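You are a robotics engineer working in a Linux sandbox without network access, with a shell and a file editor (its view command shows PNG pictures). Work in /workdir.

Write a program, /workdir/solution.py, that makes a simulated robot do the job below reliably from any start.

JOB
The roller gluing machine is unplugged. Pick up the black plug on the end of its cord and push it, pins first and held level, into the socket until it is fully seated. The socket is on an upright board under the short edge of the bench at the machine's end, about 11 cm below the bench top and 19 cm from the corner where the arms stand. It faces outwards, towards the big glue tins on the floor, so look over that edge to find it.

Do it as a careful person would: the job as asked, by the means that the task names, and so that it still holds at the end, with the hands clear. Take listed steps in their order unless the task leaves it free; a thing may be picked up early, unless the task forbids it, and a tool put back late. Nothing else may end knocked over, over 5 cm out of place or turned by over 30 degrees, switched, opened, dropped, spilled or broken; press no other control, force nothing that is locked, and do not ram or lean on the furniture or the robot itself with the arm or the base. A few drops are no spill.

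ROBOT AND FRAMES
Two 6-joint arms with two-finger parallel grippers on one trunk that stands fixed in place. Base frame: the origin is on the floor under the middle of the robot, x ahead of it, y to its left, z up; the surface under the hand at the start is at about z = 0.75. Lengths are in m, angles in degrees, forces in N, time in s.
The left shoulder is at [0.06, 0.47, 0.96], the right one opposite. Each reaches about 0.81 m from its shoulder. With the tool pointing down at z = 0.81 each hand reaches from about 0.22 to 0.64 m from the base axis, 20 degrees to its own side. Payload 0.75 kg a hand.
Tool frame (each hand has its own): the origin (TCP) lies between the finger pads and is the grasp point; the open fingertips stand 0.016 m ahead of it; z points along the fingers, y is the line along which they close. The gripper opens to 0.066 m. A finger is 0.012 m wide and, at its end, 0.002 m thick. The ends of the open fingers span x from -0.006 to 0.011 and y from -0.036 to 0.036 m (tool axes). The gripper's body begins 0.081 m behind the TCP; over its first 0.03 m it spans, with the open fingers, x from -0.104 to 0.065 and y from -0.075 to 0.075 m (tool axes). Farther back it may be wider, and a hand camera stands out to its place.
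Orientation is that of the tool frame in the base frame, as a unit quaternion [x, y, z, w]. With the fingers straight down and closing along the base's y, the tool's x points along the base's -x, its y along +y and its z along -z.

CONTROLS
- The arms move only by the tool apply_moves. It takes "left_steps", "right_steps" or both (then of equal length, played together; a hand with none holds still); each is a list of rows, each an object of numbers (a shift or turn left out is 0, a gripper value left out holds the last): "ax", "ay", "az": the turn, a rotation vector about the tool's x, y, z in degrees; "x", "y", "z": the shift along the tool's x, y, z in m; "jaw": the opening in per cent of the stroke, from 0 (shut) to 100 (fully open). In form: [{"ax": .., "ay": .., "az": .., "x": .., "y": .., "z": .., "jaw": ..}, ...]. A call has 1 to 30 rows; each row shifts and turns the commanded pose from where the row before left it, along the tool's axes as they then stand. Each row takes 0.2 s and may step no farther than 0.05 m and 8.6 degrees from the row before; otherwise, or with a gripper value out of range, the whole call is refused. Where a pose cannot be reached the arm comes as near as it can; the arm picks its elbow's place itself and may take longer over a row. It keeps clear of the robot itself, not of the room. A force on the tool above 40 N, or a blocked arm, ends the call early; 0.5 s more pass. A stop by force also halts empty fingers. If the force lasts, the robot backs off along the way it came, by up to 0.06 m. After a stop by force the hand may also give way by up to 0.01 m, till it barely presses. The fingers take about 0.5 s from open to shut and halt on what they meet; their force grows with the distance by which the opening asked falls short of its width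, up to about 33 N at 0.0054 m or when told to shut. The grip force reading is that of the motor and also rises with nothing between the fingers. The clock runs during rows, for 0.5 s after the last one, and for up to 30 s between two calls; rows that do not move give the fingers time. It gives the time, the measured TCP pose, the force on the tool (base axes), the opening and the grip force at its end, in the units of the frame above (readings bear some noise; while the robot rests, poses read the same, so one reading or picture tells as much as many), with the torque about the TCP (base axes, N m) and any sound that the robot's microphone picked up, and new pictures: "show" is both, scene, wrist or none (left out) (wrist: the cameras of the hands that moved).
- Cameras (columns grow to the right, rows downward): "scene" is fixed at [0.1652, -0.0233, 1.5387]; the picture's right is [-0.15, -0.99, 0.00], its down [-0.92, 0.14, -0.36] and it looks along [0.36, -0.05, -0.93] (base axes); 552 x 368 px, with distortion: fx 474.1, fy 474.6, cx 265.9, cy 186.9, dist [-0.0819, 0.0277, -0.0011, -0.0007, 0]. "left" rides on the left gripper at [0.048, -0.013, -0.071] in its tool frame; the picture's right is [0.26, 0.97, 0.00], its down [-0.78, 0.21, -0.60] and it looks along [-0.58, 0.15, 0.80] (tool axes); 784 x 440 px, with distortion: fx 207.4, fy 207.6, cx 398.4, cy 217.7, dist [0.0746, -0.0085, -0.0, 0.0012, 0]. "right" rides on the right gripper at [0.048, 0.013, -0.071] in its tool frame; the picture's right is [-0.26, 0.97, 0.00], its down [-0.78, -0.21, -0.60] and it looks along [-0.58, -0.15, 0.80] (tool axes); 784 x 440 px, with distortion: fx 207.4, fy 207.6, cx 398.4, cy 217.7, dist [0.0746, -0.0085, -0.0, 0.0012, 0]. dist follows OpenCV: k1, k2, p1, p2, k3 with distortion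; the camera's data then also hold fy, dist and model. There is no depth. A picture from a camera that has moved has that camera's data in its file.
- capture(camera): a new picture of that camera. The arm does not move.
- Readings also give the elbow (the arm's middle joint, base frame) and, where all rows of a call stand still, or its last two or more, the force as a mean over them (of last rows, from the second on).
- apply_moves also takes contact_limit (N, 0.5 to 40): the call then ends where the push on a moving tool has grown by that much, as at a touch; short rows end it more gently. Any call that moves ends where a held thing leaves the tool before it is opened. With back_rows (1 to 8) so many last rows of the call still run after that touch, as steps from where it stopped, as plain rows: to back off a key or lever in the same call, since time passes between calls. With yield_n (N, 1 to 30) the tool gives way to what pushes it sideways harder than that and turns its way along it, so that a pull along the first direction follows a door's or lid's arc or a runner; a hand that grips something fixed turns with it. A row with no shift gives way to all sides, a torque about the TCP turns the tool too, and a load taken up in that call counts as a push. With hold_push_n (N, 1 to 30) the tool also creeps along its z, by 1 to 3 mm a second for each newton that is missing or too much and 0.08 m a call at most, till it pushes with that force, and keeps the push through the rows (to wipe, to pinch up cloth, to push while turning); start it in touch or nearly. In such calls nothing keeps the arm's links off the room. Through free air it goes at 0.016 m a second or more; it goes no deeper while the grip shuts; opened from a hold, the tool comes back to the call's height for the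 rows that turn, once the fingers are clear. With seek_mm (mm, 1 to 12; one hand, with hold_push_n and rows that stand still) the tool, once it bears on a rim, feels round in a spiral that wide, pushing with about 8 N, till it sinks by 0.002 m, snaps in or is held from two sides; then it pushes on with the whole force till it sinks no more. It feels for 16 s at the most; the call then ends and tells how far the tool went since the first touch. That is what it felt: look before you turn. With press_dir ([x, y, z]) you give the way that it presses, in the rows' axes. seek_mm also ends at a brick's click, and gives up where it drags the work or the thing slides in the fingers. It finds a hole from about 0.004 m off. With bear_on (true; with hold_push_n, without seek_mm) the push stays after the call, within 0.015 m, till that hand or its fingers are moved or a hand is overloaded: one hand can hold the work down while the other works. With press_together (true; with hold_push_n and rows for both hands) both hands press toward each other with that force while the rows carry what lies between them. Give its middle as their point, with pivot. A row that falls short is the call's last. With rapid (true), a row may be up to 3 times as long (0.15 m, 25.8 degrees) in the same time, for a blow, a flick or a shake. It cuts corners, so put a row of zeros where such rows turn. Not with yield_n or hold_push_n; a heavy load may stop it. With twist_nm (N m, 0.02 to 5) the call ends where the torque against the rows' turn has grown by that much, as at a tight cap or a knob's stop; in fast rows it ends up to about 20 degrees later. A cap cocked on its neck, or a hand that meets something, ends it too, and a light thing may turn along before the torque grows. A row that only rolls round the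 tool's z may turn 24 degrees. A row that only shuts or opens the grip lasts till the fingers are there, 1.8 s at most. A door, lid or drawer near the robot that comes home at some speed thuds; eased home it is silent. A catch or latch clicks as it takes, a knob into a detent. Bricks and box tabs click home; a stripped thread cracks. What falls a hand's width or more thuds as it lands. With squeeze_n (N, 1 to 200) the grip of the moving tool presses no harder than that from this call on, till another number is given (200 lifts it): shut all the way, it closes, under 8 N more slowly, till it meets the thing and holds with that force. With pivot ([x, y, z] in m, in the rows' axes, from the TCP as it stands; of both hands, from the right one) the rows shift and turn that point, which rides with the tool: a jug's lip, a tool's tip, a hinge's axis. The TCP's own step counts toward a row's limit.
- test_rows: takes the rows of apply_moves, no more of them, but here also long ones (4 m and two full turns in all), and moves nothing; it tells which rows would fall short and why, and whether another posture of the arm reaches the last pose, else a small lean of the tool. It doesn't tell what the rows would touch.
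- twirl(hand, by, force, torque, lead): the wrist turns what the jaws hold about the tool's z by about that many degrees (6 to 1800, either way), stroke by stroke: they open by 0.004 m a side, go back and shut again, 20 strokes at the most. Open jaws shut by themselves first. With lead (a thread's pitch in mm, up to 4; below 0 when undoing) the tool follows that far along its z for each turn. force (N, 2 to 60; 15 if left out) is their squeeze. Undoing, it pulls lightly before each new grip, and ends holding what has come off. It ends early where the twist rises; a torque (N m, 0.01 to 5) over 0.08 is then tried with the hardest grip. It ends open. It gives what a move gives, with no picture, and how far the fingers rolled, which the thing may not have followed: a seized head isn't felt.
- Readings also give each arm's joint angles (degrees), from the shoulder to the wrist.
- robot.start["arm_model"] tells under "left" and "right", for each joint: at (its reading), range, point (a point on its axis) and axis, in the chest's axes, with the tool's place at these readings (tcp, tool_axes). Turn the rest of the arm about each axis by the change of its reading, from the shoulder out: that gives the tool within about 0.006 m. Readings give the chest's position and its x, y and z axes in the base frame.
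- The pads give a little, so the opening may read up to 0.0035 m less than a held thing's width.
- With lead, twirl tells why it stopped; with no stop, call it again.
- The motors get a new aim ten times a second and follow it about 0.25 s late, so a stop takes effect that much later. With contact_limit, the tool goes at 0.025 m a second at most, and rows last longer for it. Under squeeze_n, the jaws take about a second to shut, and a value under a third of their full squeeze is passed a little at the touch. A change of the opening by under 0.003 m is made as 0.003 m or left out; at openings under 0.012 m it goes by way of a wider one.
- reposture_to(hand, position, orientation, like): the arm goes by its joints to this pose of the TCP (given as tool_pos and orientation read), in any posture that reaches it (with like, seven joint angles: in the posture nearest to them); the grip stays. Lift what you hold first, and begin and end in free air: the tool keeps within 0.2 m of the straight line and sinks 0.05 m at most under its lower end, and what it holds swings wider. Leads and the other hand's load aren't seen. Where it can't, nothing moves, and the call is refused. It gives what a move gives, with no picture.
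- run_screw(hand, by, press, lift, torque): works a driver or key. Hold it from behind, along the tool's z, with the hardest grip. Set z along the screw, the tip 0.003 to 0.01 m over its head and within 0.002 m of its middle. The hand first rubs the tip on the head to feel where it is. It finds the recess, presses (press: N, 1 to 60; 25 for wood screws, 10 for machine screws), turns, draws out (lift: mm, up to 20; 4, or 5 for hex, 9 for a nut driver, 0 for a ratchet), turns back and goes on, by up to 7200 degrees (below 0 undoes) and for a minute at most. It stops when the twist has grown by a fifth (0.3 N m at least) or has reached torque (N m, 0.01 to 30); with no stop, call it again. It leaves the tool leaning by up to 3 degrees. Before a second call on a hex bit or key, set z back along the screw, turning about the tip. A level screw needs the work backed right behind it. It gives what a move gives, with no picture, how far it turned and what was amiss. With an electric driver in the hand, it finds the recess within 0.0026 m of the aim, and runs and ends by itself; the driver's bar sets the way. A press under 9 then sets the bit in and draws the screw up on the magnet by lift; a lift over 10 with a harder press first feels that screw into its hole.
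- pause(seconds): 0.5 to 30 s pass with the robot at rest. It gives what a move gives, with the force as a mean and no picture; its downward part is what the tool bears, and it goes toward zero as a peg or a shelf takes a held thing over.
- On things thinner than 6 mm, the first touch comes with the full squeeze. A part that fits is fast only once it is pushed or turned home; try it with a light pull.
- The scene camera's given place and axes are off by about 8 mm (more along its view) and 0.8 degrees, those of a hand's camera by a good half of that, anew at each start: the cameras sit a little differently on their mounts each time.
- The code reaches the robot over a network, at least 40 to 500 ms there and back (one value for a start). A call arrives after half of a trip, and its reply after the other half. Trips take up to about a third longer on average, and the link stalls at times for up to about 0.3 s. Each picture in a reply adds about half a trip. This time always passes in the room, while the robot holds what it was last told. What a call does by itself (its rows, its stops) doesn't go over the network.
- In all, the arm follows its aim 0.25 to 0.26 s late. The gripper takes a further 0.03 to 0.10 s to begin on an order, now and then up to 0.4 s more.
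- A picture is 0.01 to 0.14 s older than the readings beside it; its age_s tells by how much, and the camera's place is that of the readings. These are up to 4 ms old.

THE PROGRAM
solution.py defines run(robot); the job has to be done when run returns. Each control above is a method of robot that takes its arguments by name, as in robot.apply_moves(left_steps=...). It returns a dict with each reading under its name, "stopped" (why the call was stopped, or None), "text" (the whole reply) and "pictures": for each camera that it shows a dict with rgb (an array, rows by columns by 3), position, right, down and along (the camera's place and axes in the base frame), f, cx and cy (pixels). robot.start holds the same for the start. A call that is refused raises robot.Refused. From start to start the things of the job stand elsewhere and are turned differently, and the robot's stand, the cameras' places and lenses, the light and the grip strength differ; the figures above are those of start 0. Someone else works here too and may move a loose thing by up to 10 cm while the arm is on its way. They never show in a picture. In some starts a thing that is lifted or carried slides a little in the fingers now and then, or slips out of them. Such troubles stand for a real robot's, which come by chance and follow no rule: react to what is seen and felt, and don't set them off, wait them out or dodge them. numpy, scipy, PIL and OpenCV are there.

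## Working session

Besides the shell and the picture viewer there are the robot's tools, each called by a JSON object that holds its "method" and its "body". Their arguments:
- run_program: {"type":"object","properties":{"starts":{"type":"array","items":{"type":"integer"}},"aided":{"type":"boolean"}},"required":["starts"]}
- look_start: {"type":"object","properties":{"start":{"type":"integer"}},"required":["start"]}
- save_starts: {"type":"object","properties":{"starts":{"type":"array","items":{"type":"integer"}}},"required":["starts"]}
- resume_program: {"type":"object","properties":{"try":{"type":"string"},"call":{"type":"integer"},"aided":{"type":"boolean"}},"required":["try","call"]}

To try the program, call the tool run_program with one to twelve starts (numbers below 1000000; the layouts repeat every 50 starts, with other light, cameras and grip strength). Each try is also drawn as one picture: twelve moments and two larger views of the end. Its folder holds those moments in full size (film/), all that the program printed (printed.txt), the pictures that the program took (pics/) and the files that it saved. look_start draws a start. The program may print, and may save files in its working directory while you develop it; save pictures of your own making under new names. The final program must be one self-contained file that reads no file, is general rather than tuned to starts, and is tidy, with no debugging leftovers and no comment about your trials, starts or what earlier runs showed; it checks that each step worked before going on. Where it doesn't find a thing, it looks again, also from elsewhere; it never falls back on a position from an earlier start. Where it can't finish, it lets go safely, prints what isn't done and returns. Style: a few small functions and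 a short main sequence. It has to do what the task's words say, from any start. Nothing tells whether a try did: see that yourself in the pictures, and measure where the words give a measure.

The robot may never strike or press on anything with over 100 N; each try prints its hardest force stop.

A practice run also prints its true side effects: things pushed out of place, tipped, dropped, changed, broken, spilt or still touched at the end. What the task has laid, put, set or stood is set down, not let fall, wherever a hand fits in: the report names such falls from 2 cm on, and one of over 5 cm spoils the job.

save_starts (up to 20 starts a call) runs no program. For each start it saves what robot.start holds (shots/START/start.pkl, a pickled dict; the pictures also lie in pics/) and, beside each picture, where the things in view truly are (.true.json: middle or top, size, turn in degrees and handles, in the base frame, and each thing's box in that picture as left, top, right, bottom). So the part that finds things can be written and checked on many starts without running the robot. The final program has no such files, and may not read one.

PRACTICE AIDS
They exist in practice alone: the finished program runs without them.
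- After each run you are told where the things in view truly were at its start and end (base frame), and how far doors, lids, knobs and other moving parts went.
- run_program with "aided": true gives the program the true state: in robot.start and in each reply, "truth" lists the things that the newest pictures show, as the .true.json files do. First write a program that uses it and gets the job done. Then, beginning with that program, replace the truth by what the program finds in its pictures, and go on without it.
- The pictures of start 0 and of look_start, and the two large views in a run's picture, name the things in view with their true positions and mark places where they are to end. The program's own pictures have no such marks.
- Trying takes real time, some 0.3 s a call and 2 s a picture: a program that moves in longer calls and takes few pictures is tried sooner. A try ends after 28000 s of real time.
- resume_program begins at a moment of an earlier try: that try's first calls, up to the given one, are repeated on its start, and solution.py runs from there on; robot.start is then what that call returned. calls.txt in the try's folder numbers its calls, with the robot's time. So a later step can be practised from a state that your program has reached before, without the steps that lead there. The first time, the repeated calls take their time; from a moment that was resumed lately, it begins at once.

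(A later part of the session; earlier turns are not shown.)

```bash
cd /workdir && ls runs/053_start70 runs/053_start70/pics | head -100; cat runs/053_start70/printed.txt; cat runs/053_start70/debug.txt | head -120; cat src/z_debug.py
```

```text
runs/053_start70:
calls.txt
debug.txt
film
film.png
log.pkl
pics
printed.txt
solution.py

runs/053_start70/pics:
000_left.json
000_left.png
000_right.json
000_right.png
000_scene.json
000_scene.png
004_left.json
004_left.png
005_scene.json
005_scene.png
007_right.json
007_right.png
012_right.json
012_right.png
015_right.json
015_right.png
025_left.json
025_left.png
028_left.json
028_left.png
031_left.json
031_left.png
035_left.json
035_left.png
038_left.json
038_left.png
045_left.json
045_left.png
048_left.json
048_left.png
066_left.json
066_left.png
067_scene.json
067_scene.png
069_right.json
069_right.png
073_right.json
073_right.png
075_right.json
075_right.png
085_left.json
085_left.png
087_left.json
087_left.png
090_left.json
090_left.png
096_left.json
096_left.png
103_left.json
103_left.png
109_left.json
109_left.png
116_left.json
116_left.png
122_left.json
122_left.png
126_left.json
126_left.png
140_left.json
140_left.png
141_scene.json
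141_scene.png
143_right.json
143_right.png
147_right.json
147_right.png
149_right.json
149_right.png
159_left.json
159_left.png
161_left.json
161_left.png
164_left.json
164_left.png
170_left.json
170_left.png
176_left.json
176_left.png
179_left.json
179_left.png
181_left.json
181_left.png
183_left.json
183_left.png
186_left.json
186_left.png
188_left.json
188_left.png
190_left.json
Once more: the boot was not gripped.
Once more: the plug sits askew in the left hand.
Once more: the plug was not carried.
Once more: the plug is not where it was.
Once more: the plug is not where it was.
Once more: the plug is not where it was.
Once more: the plug is not where it was.
Once more: the plug is not where it was.
The plug is not seated: the plug is not where it was.
  c1 reach>lead_to right p[ 331.2 -451.3 1008.6] q[  3.7 -17.5 118.3   0.4  76.3   3.9] lag[-0.  -0.7  0.2 -0.4  0.1  0.1] w66.0 F[12.4  1.   4.8] 
  c2 find_socket>go>reach>lead_to left p[450.2 167.1 743.4] q[15.7 57.2 93.7 87.3 69.  66.5] lag[-0.7  0.6  0.3 -0.3 -0.4 -0. ] w66.0 F[ 3.7 -0.4  3.4] {'jaw': 100}
c3 t8 #0 find_socket>look tips 0.86 at [451.4 166.1 743.5] [  96.5   33.6 -113.6] d [ 2.   0.2  0.6  0.   0.1 -0.1] (0.5s) 
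c3 t8 #1 find_socket>best socket 0.85 at [416.2  13.6 618.6] [-25.5 -87.8 -24.6] d [ -4.8  13.2 -16.3   2.    0.8  -0.9] (0.1s) 
c3 t8 #2 find_socket>best socket 0.85 at [416.1  13.4 618.5] [-24.9 -87.8 -24. ] d [-1.1  7.  -8.1  2.   0.9 -0.9] (0.1s) 
c3 t8 #3 find_socket>best socket 0.85 at [416.3  13.8 618.8] [-26.9 -87.9 -26.1] d [ -9.4  19.9 -23.1   1.9   0.8  -0.9] (0.1s) 
c4 t8 #4 fetch_and_start>find_plug>plug_on_bench plug 0.75 at [296.6 -68.8 777.6] [-83.8  38.8   2.4] d [  4.4  -0.2   2.6  33.2 -26.4 -79.5] (0.4s) 
c4 t8 #5 fetch_and_start>find_plug>plug_on_bench plug 0.45 at [549.2  30.5 772.5] [-88.2   1.7 -68.8] d [ -2.9  -4.9  -2.5 -51.3 -55.4 -77.5] (0.4s) 
  c5 fetch_and_start>find_plug>go>reach>lead_to right p[ 246.1 -122.1  890.6] q[ 65.6   5.2 120.5 -12.6  36.2  29.9] lag[ 0.1  0.8  0.2  0.9 -0.5 -0.8] w66.0 F[ 0.1 -2.   6.9] {'jaw': 100}
c6 t16 #6 fetch_and_start>find_plug>look tips 0.92 at [ 242.3 -126.5  890.8] [ 44.4  -0.1 159.7] d [ 5.9 -0.6 -2.3 -0.2  0.   0.4] (0.5s) 
c6 t16 #7 fetch_and_start>find_plug>plug_on_bench plug 0.70 at [305.9 -97.9 780.1] [102.3  13.8  -8.9] d [  3.8  -1.3   5.1  17.7   5.9 100.4] (8.1s) 
c6 t16 #8 fetch_and_start>find_plug>plug_on_bench plug 0.42 at [ 446.7 -239.3  793.8] [-62.5 -21.2  27.5] d [-19.4   7.3  18.8  -3.9  36.1 -65.6] (2.8s) 
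c6 t16 #9 fetch_and_start>find_plug>plug_on_bench plug 0.66 at [310.2 -95.5 772.7] [ 92.6 -32.7  -0.6] d [-28.4  -5.2  -9.3   6.1   4.   -3.1] (0.2s) 
DIRECT None
grip lean 10 side -0 flip 1 [ 73.6  34.1 112.7 -71.7  42.2 130.5] [ 48.6  31.7  90.4  10.4  52.7 -62.4] True
  c7 fetch_and_start>fetch>pick_up>reach>lead_to right p[312.5 -71.7 869.2] q[ 73.3  21.9 113.1 -71.4  42.  129.8] lag[ 0.4  0.8 -0.6 -0.3  0.3  0.7] w66.0 F[ -3.3 -13.    3.7] 
  c8 fetch_and_start>fetch>pick_up>hover>go>reach>lead_to right p[305.2 -95.5 827.9] q[ 73.6  26.6 113.1 -65.7  45.1 121.6] lag[ 0.3  0.6  0.4  0.6 -0.1 -0.3] w66.0 F[1.6 0.7 4.5] {'stride': 0.02}
c9 t34 #10 fetch_and_start>fetch>pick_up>hover>look tips 0.91 at [299.5 -97.  825.1] [  2.7   0.9 136.7] d [ 5.7 -0.9 -2.2 -0.1  0.   0.5] (0.5s) 
c9 t34 #11 fetch_and_start>fetch>pick_up>plug_on_bench plug 0.68 at [319.5 -92.5 779.9] [ 91.  -30.1  -0.2] d [  9.3   3.    7.2 -23.3 -24.   88.7] (8.2s) 
c9 t34 #12 fetch_and_start>fetch>pick_up>plug_on_bench plug 0.68 at [319.4 -92.5 779.9] [ 90.9 -30.1   0.3] d [  2.5 -11.8   1.    2.6   1.7  -1.4] (0.6s) 
  c10 fetch_and_start>fetch>pick_up>hover>go>reach>lead_to right p[315.6 -94.1 806. ] q[ 71.6  30.5 110.  -62.8  43.9 119.5] lag[ 0.1  0.8 -0.5  0.6 -0.6  0.1] w66.0 F[ -5.8 -11.4   4.9] {'stride': 0.02}
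c11 t46 #13 fetch_and_start>fetch>pick_up>hover>look tips 0.92 at [310.3 -94.6 803.4] [  0.6   0.1 139.3] d [ 5.8 -0.7 -2.  -0.1  0.   0.4] (0.5s) 
c11 t46 #14 fetch_and_start>fetch>pick_up>follow plug 0.69 at [318.9 -91.8 780.3] [ 90.7 -29.5   0.4] d [ 0.8  0.3  0.7  0.6  0.2 -0.2] (0.2s) 
  c12 fetch_and_start>fetch>pick_up>go>reach>lead_to right p[314.  -92.9 785.6] q[ 71.6  33.5 109.1 -63.3  42.8 121.3] lag[ 0.4  0.7 -0.6  0.7 -0.6 -0.5] w66.0 F[ -3.7 -11.8   6.6] {'stride': 0.015}
  c13 fetch_and_start>fetch>pick_up>take>grip right p[313.9 -91.3 785.6] q[ 71.6  33.6 108.8 -63.1  42.8 121.1] lag[ 0.4  0.6 -0.3  0.5 -0.6 -0.2] w35.0 F[ -3.2 -11.1   6.4] {'jaw': 0, 'rest': 2}
  c14 fetch_and_start>fetch>pick_up>go>reach>lead_to right p[314.  -91.7 824. ] q[ 71.7  28.1 109.  -58.7  45.6 114.5] lag[ 0.3 -1.7  0.3  0.4  0.  -0.1] w35.0 F[  6.   13.3 -10.3] {'stride': 0.015}
  c15 fetch_and_start>fetch>pick_up>carry_low>reach>lead_to right p[ 334.3 -107.7  827.5] q[ 64.1  27.5 102.7 -36.4  47.9  56.1] lag[-0.1 -1.8 -0.4  0.7  0.1 -0.5] w35.0 F[ -0.4  -1.4 -10.2] {'stride': 0.02}
  c16 fetch_and_start>fetch>pick_up>carry_low>reach>lead_to right p[ 344.2 -107.5  827.3] q[ 56.3  28.3  97.  -13.4  49.9  -2.6] lag[-0.1  0.8 -0.8  0.8  0.6 -0.8] w35.0 F[ -8.6 -12.5   1. ] {'stride': 0.02}
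  c17 fetch_and_start>fetch>pick_up>carry_low>reach>lead_to right p[357.8 -91.2 826.1] q[ 48.7  31.8  90.4   9.5  52.7 -61.8] lag[-0.2  0.6 -0.5  0.9  0.3 -0.6] w35.0 F[-12.4 -12.5   0.4] {'stride': 0.02}
  c18 fetch_and_start>fetch>take_boot>go>reach>lead_to left p[359.5  17.  871.9] q[ 41.8  31.8 100.9  84.   43.9  96. ] lag[ 0.2 -1.8  0.8  0.1 -0.6 -0.1] w66.0 F[11.6 -9.7 -8.1] {'stride': 0.04, 'jaw': 100}
c19 t61 #15 fetch_and_start>fetch>take_boot>look tips 0.90 at [359.4  15.3 872.7] [ 104.5   29.4 -128.6] d [ 2.3  0.   0.5  0.   0.  -0.1] (0.5s) 
c19 t61 #16 fetch_and_start>fetch>take_boot>plug_on_offer plug 0.54 at [347.1 -83.1 799.2] [-163.7   -0.3    2.2] d [  8.3  -7.7 -19.4  -1.    2.    1.3] (2.1s) 
c19 t61 #17 fetch_and_start>fetch>take_boot>plug_on_offer>follow plug 0.54 at [347.  -83.3 798.9] [-163.9    0.     1.6] d [  8.6  -7.5 -19.6  -0.7   1.4   1.1] (0.4s) 
c19 t61 #18 fetch_and_start>fetch>take_boot>plug_on_offer>follow plug 0.46 at [354.4 -64.9 817.8] [-154.6  -18.7    8.2] d [ -3.5 -23.1  -0.6 -20.1   6.2   9. ] (6.4s) 
  c20 fetch_and_start>fetch>take_boot>go>reach>lead_to left p[340.9  -6.6 828.2] q[ 46.5  37.2 100.2  90.9  38.6  90.8] lag[ 0.1  0.6 -0.1  0.7 -0.5 -0.9] w66.0 F[-8.4 10.6  6.6] {'stride': 0.0225, 'jaw': 100}
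c21 t73 #19 fetch_and_start>fetch>take_boot>plug_on_offer plug 0.54 at [346.2 -81.  804. ] [-161.1   -3.9    4.4] d [-0.1 -2.5  5.2 -4.1  2.7  2.6] (0.5s) 
c21 t73 #20 fetch_and_start>fetch>take_boot>plug_on_offer>follow plug 0.53 at [346.2 -80.7 804.2] [-161.1   -3.9    4.7] d [-0.2 -2.7  5.4 -4.1  3.   2.6] (0.3s) 
c21 t73 #21 fetch_and_start>fetch>take_boot>plug_on_offer>follow plug 0.56 at [346.5 -79.9 804.9] [-160.4   -3.1    8.2] d [-0.7 -3.4  6.  -3.4  6.5  3.3] (2.0s) 
  c22 fetch_and_start>fetch>take_boot>go>reach>lead_to left p[334.4 -25.5 821.1] q[50.7 37.6 97.8 86.5 30.5 98.7] lag[ 0.   0.5 -0.4 -0.3 -0.2  0.2] w30.0 F[-7.2 11.1  4.9] {'stride': 0.01, 'jaw': 45}
c23 t78 #22 fetch_and_start>fetch>take_boot>plug_on_offer plug 0.59 at [347.  -82.6 805.8] [-161.9   -0.5    6.5] d [-0.2  1.9  1.7  3.5  1.8 -0.4] (0.2s) 
c23 t78 #23 fetch_and_start>fetch>take_boot>plug_on_offer>follow plug 0.58 at [347.  -82.5 806. ] [-161.9   -0.7    6.5] d [-0.3  1.8  1.9  3.3  1.8 -0.4] (0.2s) 
c23 t78 #24 fetch_and_start>fetch>take_boot>plug_on_offer>follow plug 0.58 at [346.9 -82.7 805.7] [-161.7    0.3    6.9] d [-0.1  2.   1.6  4.3  2.3 -0.1] (3.2s) 
  c24 fetch_and_start>fetch>take_boot>go>reach>lead_to left p[336.8 -42.9 809.9] q[51.7 41.2 94.8 92.5 30.3 90.8] lag[ 0.2  0.4 -0.   0.7 -0.5 -0.5] w30.0 F[-6.4 11.7  6.7] {'stride': 0.01}
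  c25 fetch_and_start>fetch>take_boot>go>reach>lead_to left p[336.2 -43.5 811. ] q[51.9 41.  95.  93.  29.8 91. ] lag[ 0.1 -1.9  0.6  0.2 -0.2 -0.6] w30.0 F[ 10.3 -12.   -9.5] {'stride': 0.01}
c26 t86 #25 fetch_and_start>fetch>take_boot>plug_on_offer plug 0.54 at [345.7 -82.7 805.6] [-161.7    1.     8. ] d [ 1.4 -0.2 -0.2  1.6  1.5  0.3] (0.2s) 
c26 t86 #26 fetch_and_start>fetch>take_boot>plug_on_offer>follow plug 0.51 at [346.2 -81.3 807.4] [-161.5   -3.7    6.8] d [ 0.3 -1.3  1.5 -3.1  0.4  0. ] (0.2s) 
c26 t86 #27 fetch_and_start>fetch>take_boot>plug_on_offer>follow plug 0.51 at [347.2 -77.5 811.9] [-161.3  -11.9    7.8] d [ -2.3  -4.7   5.6 -11.2   1.2  -0.8] (2.0s) 
   boot [-0.  -2.   1.9 -1.1  2.2  0.8]
  c27 fetch_and_start>fetch>take_boot>go>reach>lead_to left p[334.5 -42.1 814.6] q[52.4 39.9 94.7 86.8 28.5 97.6] lag[ 0.1 -1.8 -0.2  0.4 -0.3 -0.4] w30.0 F[ 0.5  1.5 -7.7] {'stride': 0.01}
c28 t91 #28 fetch_and_start>fetch>take_boot>plug_on_offer plug 0.57 at [346.7 -82.8 806.8] [-162.1    0.3    6.6] d [ 0.   1.6 -0.5  4.1 -0.2 -0.2] (0.3s) 
c28 t91 #29 fetch_and_start>fetch>take_boot>plug_on_offer>follow plug 0.57 at [346.7 -82.8 806.8] [-162.1    0.2    6.6] d [-0.   1.6 -0.5  4.  -0.2 -0.2] (0.2s) 
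c28 t91 #30 fetch_and_start>fetch>take_boot>plug_on_offer>follow plug 0.46 at [348.1 -76.8 814.4] [-160.9  -14.5    7.5] d [ -4.1  -4.2   6.2 -10.7   0.6  -0.8] (2.4s) 
   boot [ 1.4  2.3 -3.3  1.9 -3.  -1. ]
  c29 fetch_and_start>fetch>take_boot>go>reach>lead_to left p[337.9 -41.3 811.4] q[51.6 40.8 95.5 94.3 30.1 88.9] lag[-0.3  0.8  0.4  0.7  0.7 -0.8] w30.0 F[ 0.8 -2.8  3.8] {'stride': 0.01}
  c30 fetch_and_start>fetch>take_boot>go>reach>lead_to left p[334.6 -42.3 809.3] q[51.7 41.2 95.4 94.3 30.8 88.9] lag[ 0.2  0.6 -0.2  0.7  0.2 -0.8] w30.0 F[-8.2 10.6  6.3] {'stride': 0.01}
  c31 fetch_and_start>fetch>take_boot>go>reach>lead_to left p[334.9 -43.2 808.6] q[51.7 41.4 95.1 94.1 30.8 89. ] lag[ 0.1  0.4  0.1  0.8 -0.6 -0.9] w30.0 F[-7.9 12.   6. ] {'stride': 0.01}
  c32 fetch_and_start>fetch>take_boot>go>reach>lead_to left p[336.6 -43.1 808.9] q[51.7 41.3 95.  93.9 30.3 89.3] lag[ 0.1 -2.1  0.8  1.1 -0.3 -1.2] w30.0 F[ 8.  -9.5 -9.5] {'stride': 0.01}
  c33 fetch_and_start>fetch>take_boot>go>reach>lead_to left p[334.4 -42.1 810.6] q[51.8 40.9 95.8 95.2 30.7 87.7] lag[ 0.1 -1.8  0.4 -0.3  0.2  0.4] w30.0 F[  9.9 -12.   -9. ] {'stride': 0.01}
c34 t101 #31 fetch_and_start>fetch>take_boot>plug_on_offer plug 0.53 at [346.  -80.7 807.4] [-161.3   -5.7    6.1] d [-0.  -2.2  0.5 -5.9 -0.6  0.2] (0.3s) 
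c34 t101 #32 fetch_and_start>fetch>take_boot>plug_on_offer>follow plug 0.53 at [345.9 -80.9 807.1] [-161.2   -4.5    6.5] d [ 0.2 -2.   0.3 -4.8 -0.2  0.4] (0.2s) 
c34 t101 #33 fetch_and_start>fetch>take_boot>plug_on_offer>follow plug 0.50 at [346.8 -77.  811.3] [-160.3  -12.4    7.3] d [ -2.4  -5.4   4.3 -12.7   0.4   0.2] (3.1s) 
   boot [-2.4 -1.2  2.3 -2.1  3.3  1.9]
  c35 fetch_and_start>fetch>take_boot>go>reach>lead_to left p[334.7 -42.1 815. ] q[52.5 39.7 94.7 86.4 28.1 98.6] lag[ 0.1 -1.8 -0.3 -0.3 -0.2  0.2] w30.0 F[ 0.6  2.1 -8.6] {'stride': 0.01}
c36 t107 #34 fetch_and_start>fetch>take_boot>plug_on_offer plug 0.55 at [346.8 -82.6 807.1] [-161.7    0.9    7.7] d [-0.3  1.9  0.1  5.5  1.2  0.1] (0.3s) 
c36 t107 #35 fetch_and_start>fetch>take_boot>plug_on_offer>follow plug 0.54 at [346.9 -82.5 807.3] [-162.1   -0.9    6.3] d [-0.5  1.8  0.3  3.7 -0.2 -0.5] (0.3s) 
c36 t107 #36 fetch_and_start>fetch>take_boot>plug_on_offer>follow plug 0.46 at [348.2 -76.6 814.6] [-161.4  -14.7    7.5] d [ -4.4  -3.9   6.8 -10.1   1.   -1.4] (2.5s) 
   boot [ 1.   2.  -2.7  2.  -2.2 -0.9]
  c37 fetch_and_start>fetch>take_boot>take>grip left p[335.  -42.5 815.3] q[52.6 39.7 94.6 85.8 27.9 99.4] lag[ 0.  -1.8 -0.2  0.4  0.  -0.5] w0.0 F[ 0.   0.9 -7.6] {'jaw': 0, 'rest': 2}
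TROUBLE the boot was not gripped
  c38 fetch_and_start>clear_hands>grip left p[335.5 -43.4 815.9] q[52.6 39.7 94.5 86.6 27.8 98.4] lag[-0.  -1.8 -0.1 -0.5  0.1  0.5] w30.0 F[ 2.9 -3.2 -7.7] {'jaw': 45, 'rest': 2}
  c39 fetch_and_start>clear_hands>go>reach>lead_to left p[337.6  -3.9 849. ] q[ 49.   31.5 102.6  84.4  30.6  98.6] lag[-0.  -1.8  0.7  0.2 -0.1 -0.5] w30.0 F[  8.4 -10.7  -9.1] {'stride': 0.015}
  !! 40 fetch_and_start>clear_hands>reach>lead_to>drive stopped in row 3 (left hand): the force on the tool passed its limit at 40 N (the readings are from after the stop) (hand on the other arm); the commanded pose is now the measured one None []
  c40 fetch_and_start>clear_hands>reach>lead_to left p[342.9  -4.  892.2] q[ 48.6  26.4 103.4  83.9  30.6  97.5] lag[0. 0. 0. 0. 0. 0.] w30.0 F[ 1.6 -0.2 -0.3] 
  c41 fetch_and_start>clear_hands>reach>lead_to left p[ 328.4  449.5 1005.9] q[  3.4 -17.2 118.5   1.3  76.8   3.9] lag[ 0.4 -0.7  0.2 -1.3  0.2  0.1] w30.0 F[12.6 -1.3  2.7] 
  c42 fetch_and_start>clear_hands>set_down>reach>lead_to right p[317.4 -75.3 833.9] q[ 71.7  27.4 108.8 -62.7  42.7 120.6] lag[ 0.2 -1.4  0.3 -0.4 -0.5  0.5] w35.0 F[ 5.9 15.4 -8.5] {'stride': 0.02}
  c43 fetch_and_start>clear_hands>set_down>go>reach>lead_to right p[316.9 -86.2 787.6] q[ 71.5  33.8 108.2 -64.1  42.5 121.8] lag[-0.1  1.5 -0.   0.3 -0.6  0.3] w35.0 F[ -6.  -11.2  13.6] {'stride': 0.01}
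  c44 fetch_and_start>clear_hands>grip right p[316.7 -88.6 782. ] q[ 71.4  34.5 108.3 -64.4  42.3 122.5] lag[-0.   0.8 -0.1  0.5 -0.4 -0.4] w66.0 F[-3.7 -6.5  6.8] {'jaw': 100, 'rest': 2}
  c45 fetch_and_start>clear_hands>go>reach>lead_to right p[286.  -88.2 822.6] q[ 76.   27.4 111.7 -61.3  46.3 121.7] lag[ 0.3 -1.4  0.5  0.5  0.1 -0.1] w66.0 F[ 5.1 13.2 -8.5] {'stride': 0.015}
  c46 fetch_and_start>clear_hands>reach>lead_to right p[289.4 -70.  914.4] q[ 76.3  15.4 111.8 -61.5  46.8 121.8] lag[ 0.  -1.5  0.4  0.2 -0.4 -0.1] w66.0 F[ 4.1 13.9 -4.7] 
  c47 fetch_and_start>clear_hands>reach>lead_to right p[ 329.4 -452.  1004.5] q[  3.3 -17.  118.6   0.7  76.6   3.4] lag[ 0.5 -0.5 -0.1 -0.7  0.6  0.6] w66.0 F[14.2  2.2  2.5] 
  c48 fetch_and_start>find_socket>go>reach>lead_to left p[448.9 167.9 745. ] q[15.5 57.1 94.  87.3 69.6 66.1] lag[-0.1  0.9 -0.7 -0.3 -0.6  0.4] w66.0 F[-11.8   3.6   9. ] {'jaw': 100}
c49 t144 #37 fetch_and_start>find_socket>look tips 0.89 at [450.2 166.6 745.8] [  95.7   33.5 -113.1] d [ 1.9  0.1  0.6  0.   0.  -0.1] (0.4s) 
c49 t144 #38 fetch_and_start>find_socket>best socket 0.84 at [416.3  13.6 619.1] [-27.8 -88.  -26.9] d [ -9.3  19.8 -23.2   1.8   0.9  -0.9] (0.1s) 
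c49 t144 #39 fetch_and_start>find_socket>best socket 0.84 at [416.2  13.3 618.9] [-27.8 -87.9 -26.8] d [ -6.2  14.2 -15.    1.9   1.   -1. ] (0.1s) 
c49 t144 #40 fetch_and_start>find_socket>best socket 0.84 at [416.2  13.3 618.8] [-27.1 -87.9 -26.1] d [-1.3  6.7 -8.3  1.8  1.1 -0.9] (0.1s) 
c50 t144 #41 fetch_and_start>find_plug>plug_on_bench plug 0.74 at [302.5 -62.5 777.5] [-82.4  27.1   0.5] d [  4.4   0.1   2.5  22.6 -19.  -80.6] (0.5s) 
c50 t144 #42 fetch_and_start>find_plug>plug_on_bench plug 0.39 at [548.7  31.2 772.4] [-88.3   3.1 -67.1] d [ -3.4  -4.2  -2.6 -49.2 -55.1 -78.9] (0.5s) 
  c51 fetch_and_start>find_plug>go>reach>lead_to right p[ 249.7 -115.3  887.3] q[ 65.3   6.8 119.2 -11.8  35.8  28.9] lag[ 0.1  1.1 -0.7  0.4 -0.1 -0.7] w66.0 F[-3.9 -9.6  2.9] {'jaw': 100}
c52 t152 #43 fetch_and_start>find_plug>look tips 0.92 at [ 245.2 -119.3  886.6] [ 44.6   0.1 159.9] d [ 5.8 -0.6 -2.1 -0.2  0.   0.4] (0.6s) 
c52 t152 #44 fetch_and_start>find_plug>plug_on_bench plug 0.66 at [316.7 -89.1 771.8] [-85.7  17.5  -1.9] d [  4.6   1.5  -3.2  12.7 -14.6 -85.3] (6.7s) 
c52 t152 #45 fetch_and_start>find_plug>plug_on_bench plug 0.40 at [ 454.2 -239.2  787.9] [16.4 28.8 31.9] d [-11.9   5.4  12.9  23.4  35.2  23.7] (2.1s) 
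c52 t152 #46 fetch_and_start>find_plug>plug_on_bench plug 0.70 at [316.2 -89.3 772.3] [-87.8  26.7  -1.6] d [28.4  6.5 -9.  -0.5 -4.6 -4.8] (0.2s) 
DIRECT None
grip lean 20 side -0 flip 1 [  58.8   34.9   95.    -8.7   48.  -117.1] [ 44.8  29.8  96.   24.1  46.5 -75.7] True
  c53 fetch_and_start>fetch>pick_up>reach>lead_to right p[328.1 -66.7 877. ] q[  59.1   23.3   94.9   -8.7   48.8 -116.7] lag[-0.2  0.7 -0.1  0.1 -0.4 -0.4] w66.0 F[ -8.3 -14.9  -0.3] 
  c54 fetch_and_start>fetch>pick_up>hover>go>reach>lead_to right p[316.  -89.5 830. ] q[  58.9   29.3   93.9   -8.    54.6 -118. ] lag[-0.1  0.9 -0.4  0.1  0.2 -0.3] w66.0 F[ -8.2 -14.7   0.8] {'stride': 0.02}
c55 t170 #47 fetch_and_start>fetch>pick_up>hover>look tips 0.91 at [321.5 -88.8 832.2] [-179.     1.6 -173.1] d [ 5.5 -0.9 -2.5 -0.1 -0.   0.4] (0.4s) 
c55 t170 #48 fetch_and_start>fetch>pick_up>plug_on_bench plug 0.86 at [313.  -81.6 778. ] [-87.7  25.    0.4] d [ -3.2   7.7   5.7  20.2 -18.8 -86.1] (3.1s) 
c55 t170 #49 fetch_and_start>fetch>pick_up>plug_on_bench plug 0.86 at [313.1 -81.6 778. ] [-87.7  25.1   0.1] d [-7.6  0.   6.6 -1.5  1.8  0.1] (0.2s) 
  c56 fetch_and_start>fetch>pick_up>hover>go>reach>lead_to right p[313.6 -82.6 806.1] q[  58.9   32.4   93.6   -6.1   51.5 -119.5] lag[-0.2  0.8 -0.2  0.6 -0.7 -0.8] w66.0 F[ -8.4 -11.9   3.4] {'stride': 0.02}
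c57 t176 #50 fetch_and_start>fetch>pick_up>hover>look tips 0.91 at [318.9 -81.4 808.3] [-178.3    0.4 -174.6] d [ 5.7 -0.8 -2.1 -0.1 -0.   0.4] (0.6s) 
c57 t176 #51 fetch_and_start>fetch>pick_up>follow plug 0.85 at [313.7 -81.4 778.9] [-88.   25.1  -0.1] d [-0.1  1.   0.5 -0.  -0.4 -0.3] (0.1s) 
  c58 fetch_and_start>fetch>pick_up>go>reach>lead_to right p[315.  -81.3 787.9] q[  58.7   34.7   93.6   -6.    49.1 -119.4] lag[-0.3  0.8 -0.3  0.3 -0.5 -0.2] w66.0 F[-7.2 -8.8  5.3] {'stride': 0.015}
  c59 fetch_and_start>fetch>pick_up>take>grip right p[315.7 -81.4 787. ] q[  58.6   34.8   93.7   -6.1   48.8 -119.4] lag[-0.2  0.8 -0.3  0.3 -0.2 -0.2] w35.0 F[-6.3 -8.8  4.8] {'jaw': 0, 'rest': 2}
  c60 fetch_and_start>fetch>pick_up>go>reach>lead_to right p[315.3 -84.4 820. ] q[  58.5   31.1   92.7   -5.8   54.2 -119.9] lag[-0.1 -1.8 -0.4  0.2  0.1 -0.3] w35.0 F[-0.9 -0.9 -9.8] {'stride': 0.015}
  c61 fetch_and_start>fetch>pick_up>carry_low>reach>lead_to right p[327.9 -84.8 826.6] q[  54.    29.9   93.6    3.7   51.5 -105.4] lag[-0.2 -1.7  0.4  0.4 -0.4  0.2] w35.0 F[11.8 16.3 -5.6] {'stride': 0.02}
  c62 fetch_and_start>fetch>pick_up>carry_low>reach>lead_to right p[340.4 -87.5 827. ] q[ 49.3  29.7  94.7  14.   49.2 -90.5] lag[-0.2 -1.8  0.5  0.1 -0.5  0.1] w35.0 F[11.9 14.9 -5. ] {'stride': 0.02}
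  c63 fetch_and_start>fetch>pick_up>carry_low>reach>lead_to right p[358.3 -91.4 826.7] q[ 44.8  30.   95.7  23.7  46.8 -76. ] lag[-0.2  0.6  0.7  0.3 -0.8  0.3] w35.0 F[2.1 2.9 5.1] {'stride': 0.02}
  c64 fetch_and_start>fetch>take_boot>go>reach>lead_to left p[357.2  21.1 865.2] q[ 41.8  31.9 101.7  83.5  43.5  97.2] lag[ 0.2 -1.3  0.3  0.3 -0.6 -0.4] w66.0 F[11.4 -9.9 -7.9] {'stride': 0.04, 'jaw': 100}
c65 t190 #52 fetch_and_start>fetch>take_boot>look tips 0.89 at [358.1  19.3 866.1] [ 106.    30.1 -130.3] d [ 2.2 -0.1  0.6  0.   0.  -0.1] (0.3s) 
c65 t190 #53 fetch_and_start>fetch>take_boot>plug_on_offer plug 0.70 at [348.5 -82.7 799.5] [-161.3   -5.8    1.8] d [  7.1  -6.5 -19.5  -6.1   1.6   3.1] (2.0s) 
  c66 fetch_and_start>fetch>take_boot>go>reach>lead_to left p[343.8  -8.4 837.2] q[ 48.   34.9  98.7  80.1  33.7 105.6] lag[ 0.3  1.  -0.5 -0.   0.2  0.1] w66.0 F[-7.7 12.3  5.3] {'stride': 0.0225, 'jaw': 100}
c67 t195 #54 fetch_and_start>fetch>take_boot>plug_on_offer plug 0.73 at [348.6 -84.  803.1] [-158.9   -2.3    7.2] d [0.2 0.9 3.7 3.3 5.3 2.7] (0.3s) 
  c68 fetch_and_start>fetch>take_boot>go>reach>lead_to left p[344.  -24.9 820.9] q[51.1 37.2 99.1 93.7 26.7 91.8] lag[ 1.1  0.9  0.5  0.7  0.1 -0.9] w30.7 F[5.9 2.7 5.3] {'stride': 0.01, 'jaw': 45}
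c69 t198 #55 fetch_and_start>fetch>take_boot>plug_on_offer plug 0.74 at [344.9 -84.1 801.9] [-158.8   -2.4    8.2] d [ 3.6 -1.1 -0.8 -0.1  1.   0. ] (0.2s) 
  c70 fetch_and_start>fetch>take_boot>go>reach>lead_to left p[339.3 -41.2 807.4] q[53.2 40.1 96.2 94.7 24.5 91.5] lag[ 1.   1.  -0.5  0.6  0.5 -1. ] w30.5 F[-3.7 14.1  8.3] {'stride': 0.01}
  c71 fetch_and_start>fetch>take_boot>go>reach>lead_to left p[337.6 -43.1 807.6] q[53.4 40.2 96.  94.5 24.6 91.8] lag[ 0.8  0.9 -0.2  0.8  0.6 -1.3] w30.5 F[ 0.1 10.8  7.6] {'stride': 0.01}
  c72 fetch_and_start>fetch>take_boot>go>reach>lead_to left p[335.8 -42.7 806.4] q[53.4 40.3 96.1 94.5 24.9 91.6] lag[ 0.9  0.9  0.5  0.9  0.7 -1.1] w30.5 F[ 4.2 -0.2  3.7] {'stride': 0.01}
  c73 fetch_and_start>fetch>take_boot>go>reach>lead_to left p[335.7 -42.8 806.4] q[53.5 40.3 96.1 94.5 24.9 91.6] lag[ 0.9  0.9  0.5  0.9  0.7 -1.1] w30.2 F[2.8 1.3 4.3] {'stride': 0.01}
  c74 fetch_and_start>fetch>take_boot>go>reach>lead_to left p[335.5 -42.9 806.4] q[53.5 40.3 96.1 94.5 24.9 91.6] lag[ 0.8  0.9  0.5  0.9  0.7 -1.1] w30.2 F[3.2 1.5 5.3] {'stride': 0.01}


# ======== DEBUG (not part of the final program)
import pickle, sys, time, traceback
np.set_printoptions(precision=1, suppress=True, linewidth=220)
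_F = open('debug.txt', 'w')
def _p(*a): print(*a, file=_F, flush=True)
LOG = []; STATE = dict(calls=0, truth={}, n=0, t=0)
def _ypr(T): return np.round(Rotation.from_matrix(T[:3,:3]).as_euler('ZXY',degrees=True),1)
def _grip(g):
    z = g[:3, 2]; return f"lean {np.degrees(np.arcsin(-z[1])):.0f} side {np.degrees(np.arctan2(-z[0], -z[2])):.0f} flip {np.sign(g[1, 0]):.0f}"
def _tr():
    t = STATE['truth'].get('roller gluing machine plug')
    return '' if t is None else f"T{np.round(np.array(t['centre'])*1000)} y{t['yaw']} t{t['tilt']}"
def _depth():
    t, s = STATE['truth'].get('roller gluing machine plug'), STATE['truth'].get('socket')
    return '' if not (t and s) else f"T{(t['centre'][1]-s['centre'][1])*1000-33:.0f}/{t['tilt']}"
def _checkpoint(arm, *more):
    pickle.dump(dict(call=STATE['calls'], arm={k: v for k, v in vars(arm).items() if k not in ('robot', 'reply')}, more=more), open(f"ckpt{STATE['calls']}.pkl", 'wb'))
class _Spy:
    def __init__(s, robot):
        s._r = robot; s.start = robot.start; s.Refused = robot.Refused; s._see(robot.start)
    def _see(s, r):
        STATE['t'] = r.get('time_s') or STATE['t']
        for t in r.get('truth') or []: STATE['truth'][t['name']] = t
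    def __getattr__(s, name):
        def f(**k):
            r = getattr(s._r, name)(**k); STATE['calls'] += 1; s._see(r); STATE['reply'] = r
            if r['stopped'] or 'out of reach' in r['text'] or r.get('heard'):
                _p('  !!', STATE['calls'], _who(), r['stopped'], r.get('heard'), [l[:150] for l in r['text'].split('\n') if 'reach' in l])
            return r
        return f
def _who():
    return '>'.join(f.name for f in traceback.extract_stack() if f.filename == traceback.extract_stack()[-1].filename and f.name not in ('run','_run','f','_who','_find','_drive','_look','<listcomp>','<genexpr>'))
_find0, _drive0, _look0, _run = View.find, Arm.drive, Arm.look, run
def _find(self, shape, guess, *a, **k):
    t0 = time.process_time(); score, at = _find0(self, shape, guess, *a, **k)
    name = 'socket' if shape[0][0] is SOCKET[0][0] else 'plug' if shape[0][0] is BODY else 'tips'
    d = between(guess, at) * ([1000] * 3 + [1] * 3)
    _p(f"c{STATE['calls']} t{STATE['t']:.0f} #{len(LOG)} {_who()} {name} {score:.2f} at {at[:3,3]*1000} {_ypr(at)} d {d} ({time.process_time()-t0:.1f}s)", _tr() if name == 'plug' else '')
    LOG.append(dict(name=name, who=_who(), picture=self._pic, place=self.place.copy(), hidden=np.packbits(self.hidden > 0), shape=shape, guess=guess, args=(a, k), at=at, score=score, call=STATE['calls'], truth=dict(STATE['truth']), reply={k: v for k, v in STATE['reply'].items() if k != 'pictures'}))
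    return score, at
_init0 = View.__init__
def _init(self, picture, *a): _init0(self, picture, *a); self._pic = picture
def _drive(self, aims, **k):
    ok = _drive0(self, aims, **k); r = self.reply
    if k.get("show") is None: _p(f"  c{STATE['calls']} {_who()} {self.side} p{self.tool[:3,3]*1000} q{self.joints} lag{self.sent-self.joints} w{self.width*1000:.1f} F{np.array(r.get(self.side+'_mean force') or r[self.side+'_force'])}", k or '')
    return ok
View.find, Arm.drive, View.__init__ = _find, _drive, _init
def run(robot):
    try: _run(_Spy(robot))
    except Exception: _p(traceback.format_exc()); print(traceback.format_exc()[-300:])
    pickle.dump(LOG, open('log.pkl', 'wb'))
```

```bash
cd /workdir && cat dev/show.py dev/fp.py dev/picks.sh; cat runs/053_start70/calls.txt | head -80
```

```text
exec(open('dev/tools.py').read())
def load(run):
    run=sorted(glob.glob(f'runs/{run}*'))[0]; return pickle.load(open(run+'/log.pkl','rb'))
def view(e):
    v=View(e['picture'],e['place']); v.hidden=np.unpackbits(e['hidden'])[:v.grey.size].reshape(v.grey.shape); return v
def tile(e,label,W=390,r=None):
    v=view(e); far=np.linalg.norm(e['at'][:3,3]-v.place[:3,3]); r=r or {'plug':0.05,'socket':0.075,'tips':0.06}[e['name']]
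    h=r/far*v.lens[0,0]; items=[(e['shape'],e['at'],(0,255,0))]
    if e['name']=='plug': items.append(([(p,1) for p in PINS]+[(BODY,None)],e['at'],(0,0,255)))
    return draw(v,items,half=(h,h*0.8),k=W/2/h,text=f"{label} {e['who'].split('>')[0]} {e['score']:.2f}")
if __name__=='__main__':
    I=[]
    for a in sys.argv[2:]:
        run,_,sel=a.partition(':'); L=load(run)
        idx=[i for i,e in enumerate(L) if (not sel and e['name']!='tips') or any(s and (s==str(i) or s==str(i-len(L)) or (not s.lstrip('-').isdigit() and s in e['who'] and e['name']!='tips')) for s in sel.split(','))]
        I+=[tile(L[i],f'{run[-3:]}#{i}',1950//int(sys.argv[1])) for i in idx]
    mont(I,int(sys.argv[1]),w=1950//int(sys.argv[1]))
exec(open('dev/show.py').read().split("if __name__")[0])
from PIL import Image
I=[]
for a in sys.argv[1:]:
    run,i=a.split(':'); e=load(run)[int(i)]; v=view(e)
    im=np.uint8(v.rgb).copy()
    for p,_ in PLUG: cv2.polylines(im,[np.int32(cv2.convexHull(np.float32(v.pixels(carry(e['at'],p)))))],True,(0,255,0),1)
    I.append(cv2.resize(im,(980,550)))
if len(I)%2: I.append(I[0]*0)
Image.fromarray(np.vstack([np.hstack(I[k:k+2]) for k in range(0,len(I),2)])).save('/tmp/a.png')
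for s in "$@"; do echo == $s; grep "^grip\|plug_on_bench\|hover>follow\|pick_up>\|set_down\|TROUBLE\|stand" runs/$s/debug.txt | grep -v " tips " | sed 's/fetch_and_start>//; s/>reach>lead_to//; s/lag.*w\([0-9]\)/w\1/; s/{.*//; s/ d \[.*s)//; s/  */ /g' | cut -c1-150; done
1 2.1 s apply_moves
2 7.2 s apply_moves
3 8.3 s apply_moves
4 10.4 s capture
5 14.8 s apply_moves
6 15.8 s apply_moves
7 31.5 s apply_moves
8 33.0 s apply_moves
9 34.0 s apply_moves
10 44.7 s apply_moves
11 45.8 s apply_moves
12 47.9 s apply_moves
13 49.5 s apply_moves
14 51.3 s apply_moves
15 53.1 s apply_moves
16 55.2 s apply_moves
17 57.2 s apply_moves
18 59.5 s apply_moves
19 60.6 s apply_moves
20 71.9 s apply_moves
21 73.0 s apply_moves
22 77.4 s apply_moves
23 78.5 s apply_moves
24 83.7 s apply_moves
25 85.2 s apply_moves
26 86.2 s apply_moves
27 89.9 s apply_moves
28 90.9 s apply_moves
29 95.7 s apply_moves
30 96.7 s apply_moves
31 97.8 s apply_moves
32 99.2 s apply_moves
33 100.2 s apply_moves
34 101.3 s apply_moves
35 106.1 s apply_moves
36 107.2 s apply_moves
37 112.0 s apply_moves
38 113.7 s apply_moves
39 115.3 s apply_moves
40 117.0 s apply_moves
41 122.1 s apply_moves
42 126.7 s apply_moves
43 129.1 s apply_moves
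44 130.8 s apply_moves
45 132.6 s apply_moves
46 134.1 s apply_moves
47 138.3 s apply_moves
48 143.2 s apply_moves
49 144.3 s apply_moves
50 146.0 s capture
51 150.6 s apply_moves
52 151.6 s apply_moves
53 167.4 s apply_moves
54 168.9 s apply_moves
55 170.0 s apply_moves
56 175.2 s apply_moves
57 176.3 s apply_moves
58 178.4 s apply_moves
59 180.1 s apply_moves
60 181.8 s apply_moves
61 183.4 s apply_moves
62 185.1 s apply_moves
63 186.7 s apply_moves
64 188.8 s apply_moves
65 189.9 s apply_moves
66 193.9 s apply_moves
67 195.0 s apply_moves
68 197.0 s apply_moves
69 198.0 s apply_moves
70 199.9 s apply_moves
71 200.9 s apply_moves
72 201.9 s apply_moves
73 203.0 s apply_moves
74 204.1 s apply_moves
75 205.1 s apply_moves
76 206.5 s apply_moves
77 207.6 s apply_moves
78 208.8 s apply_moves
79 209.9 s apply_moves
80 210.9 s apply_moves
```

```bash
cd /workdir && python dev/show.py 4 053_start70:4,7,9,11,14,16,19,22,41,46,49,53,55
```

```text
(no output)
```

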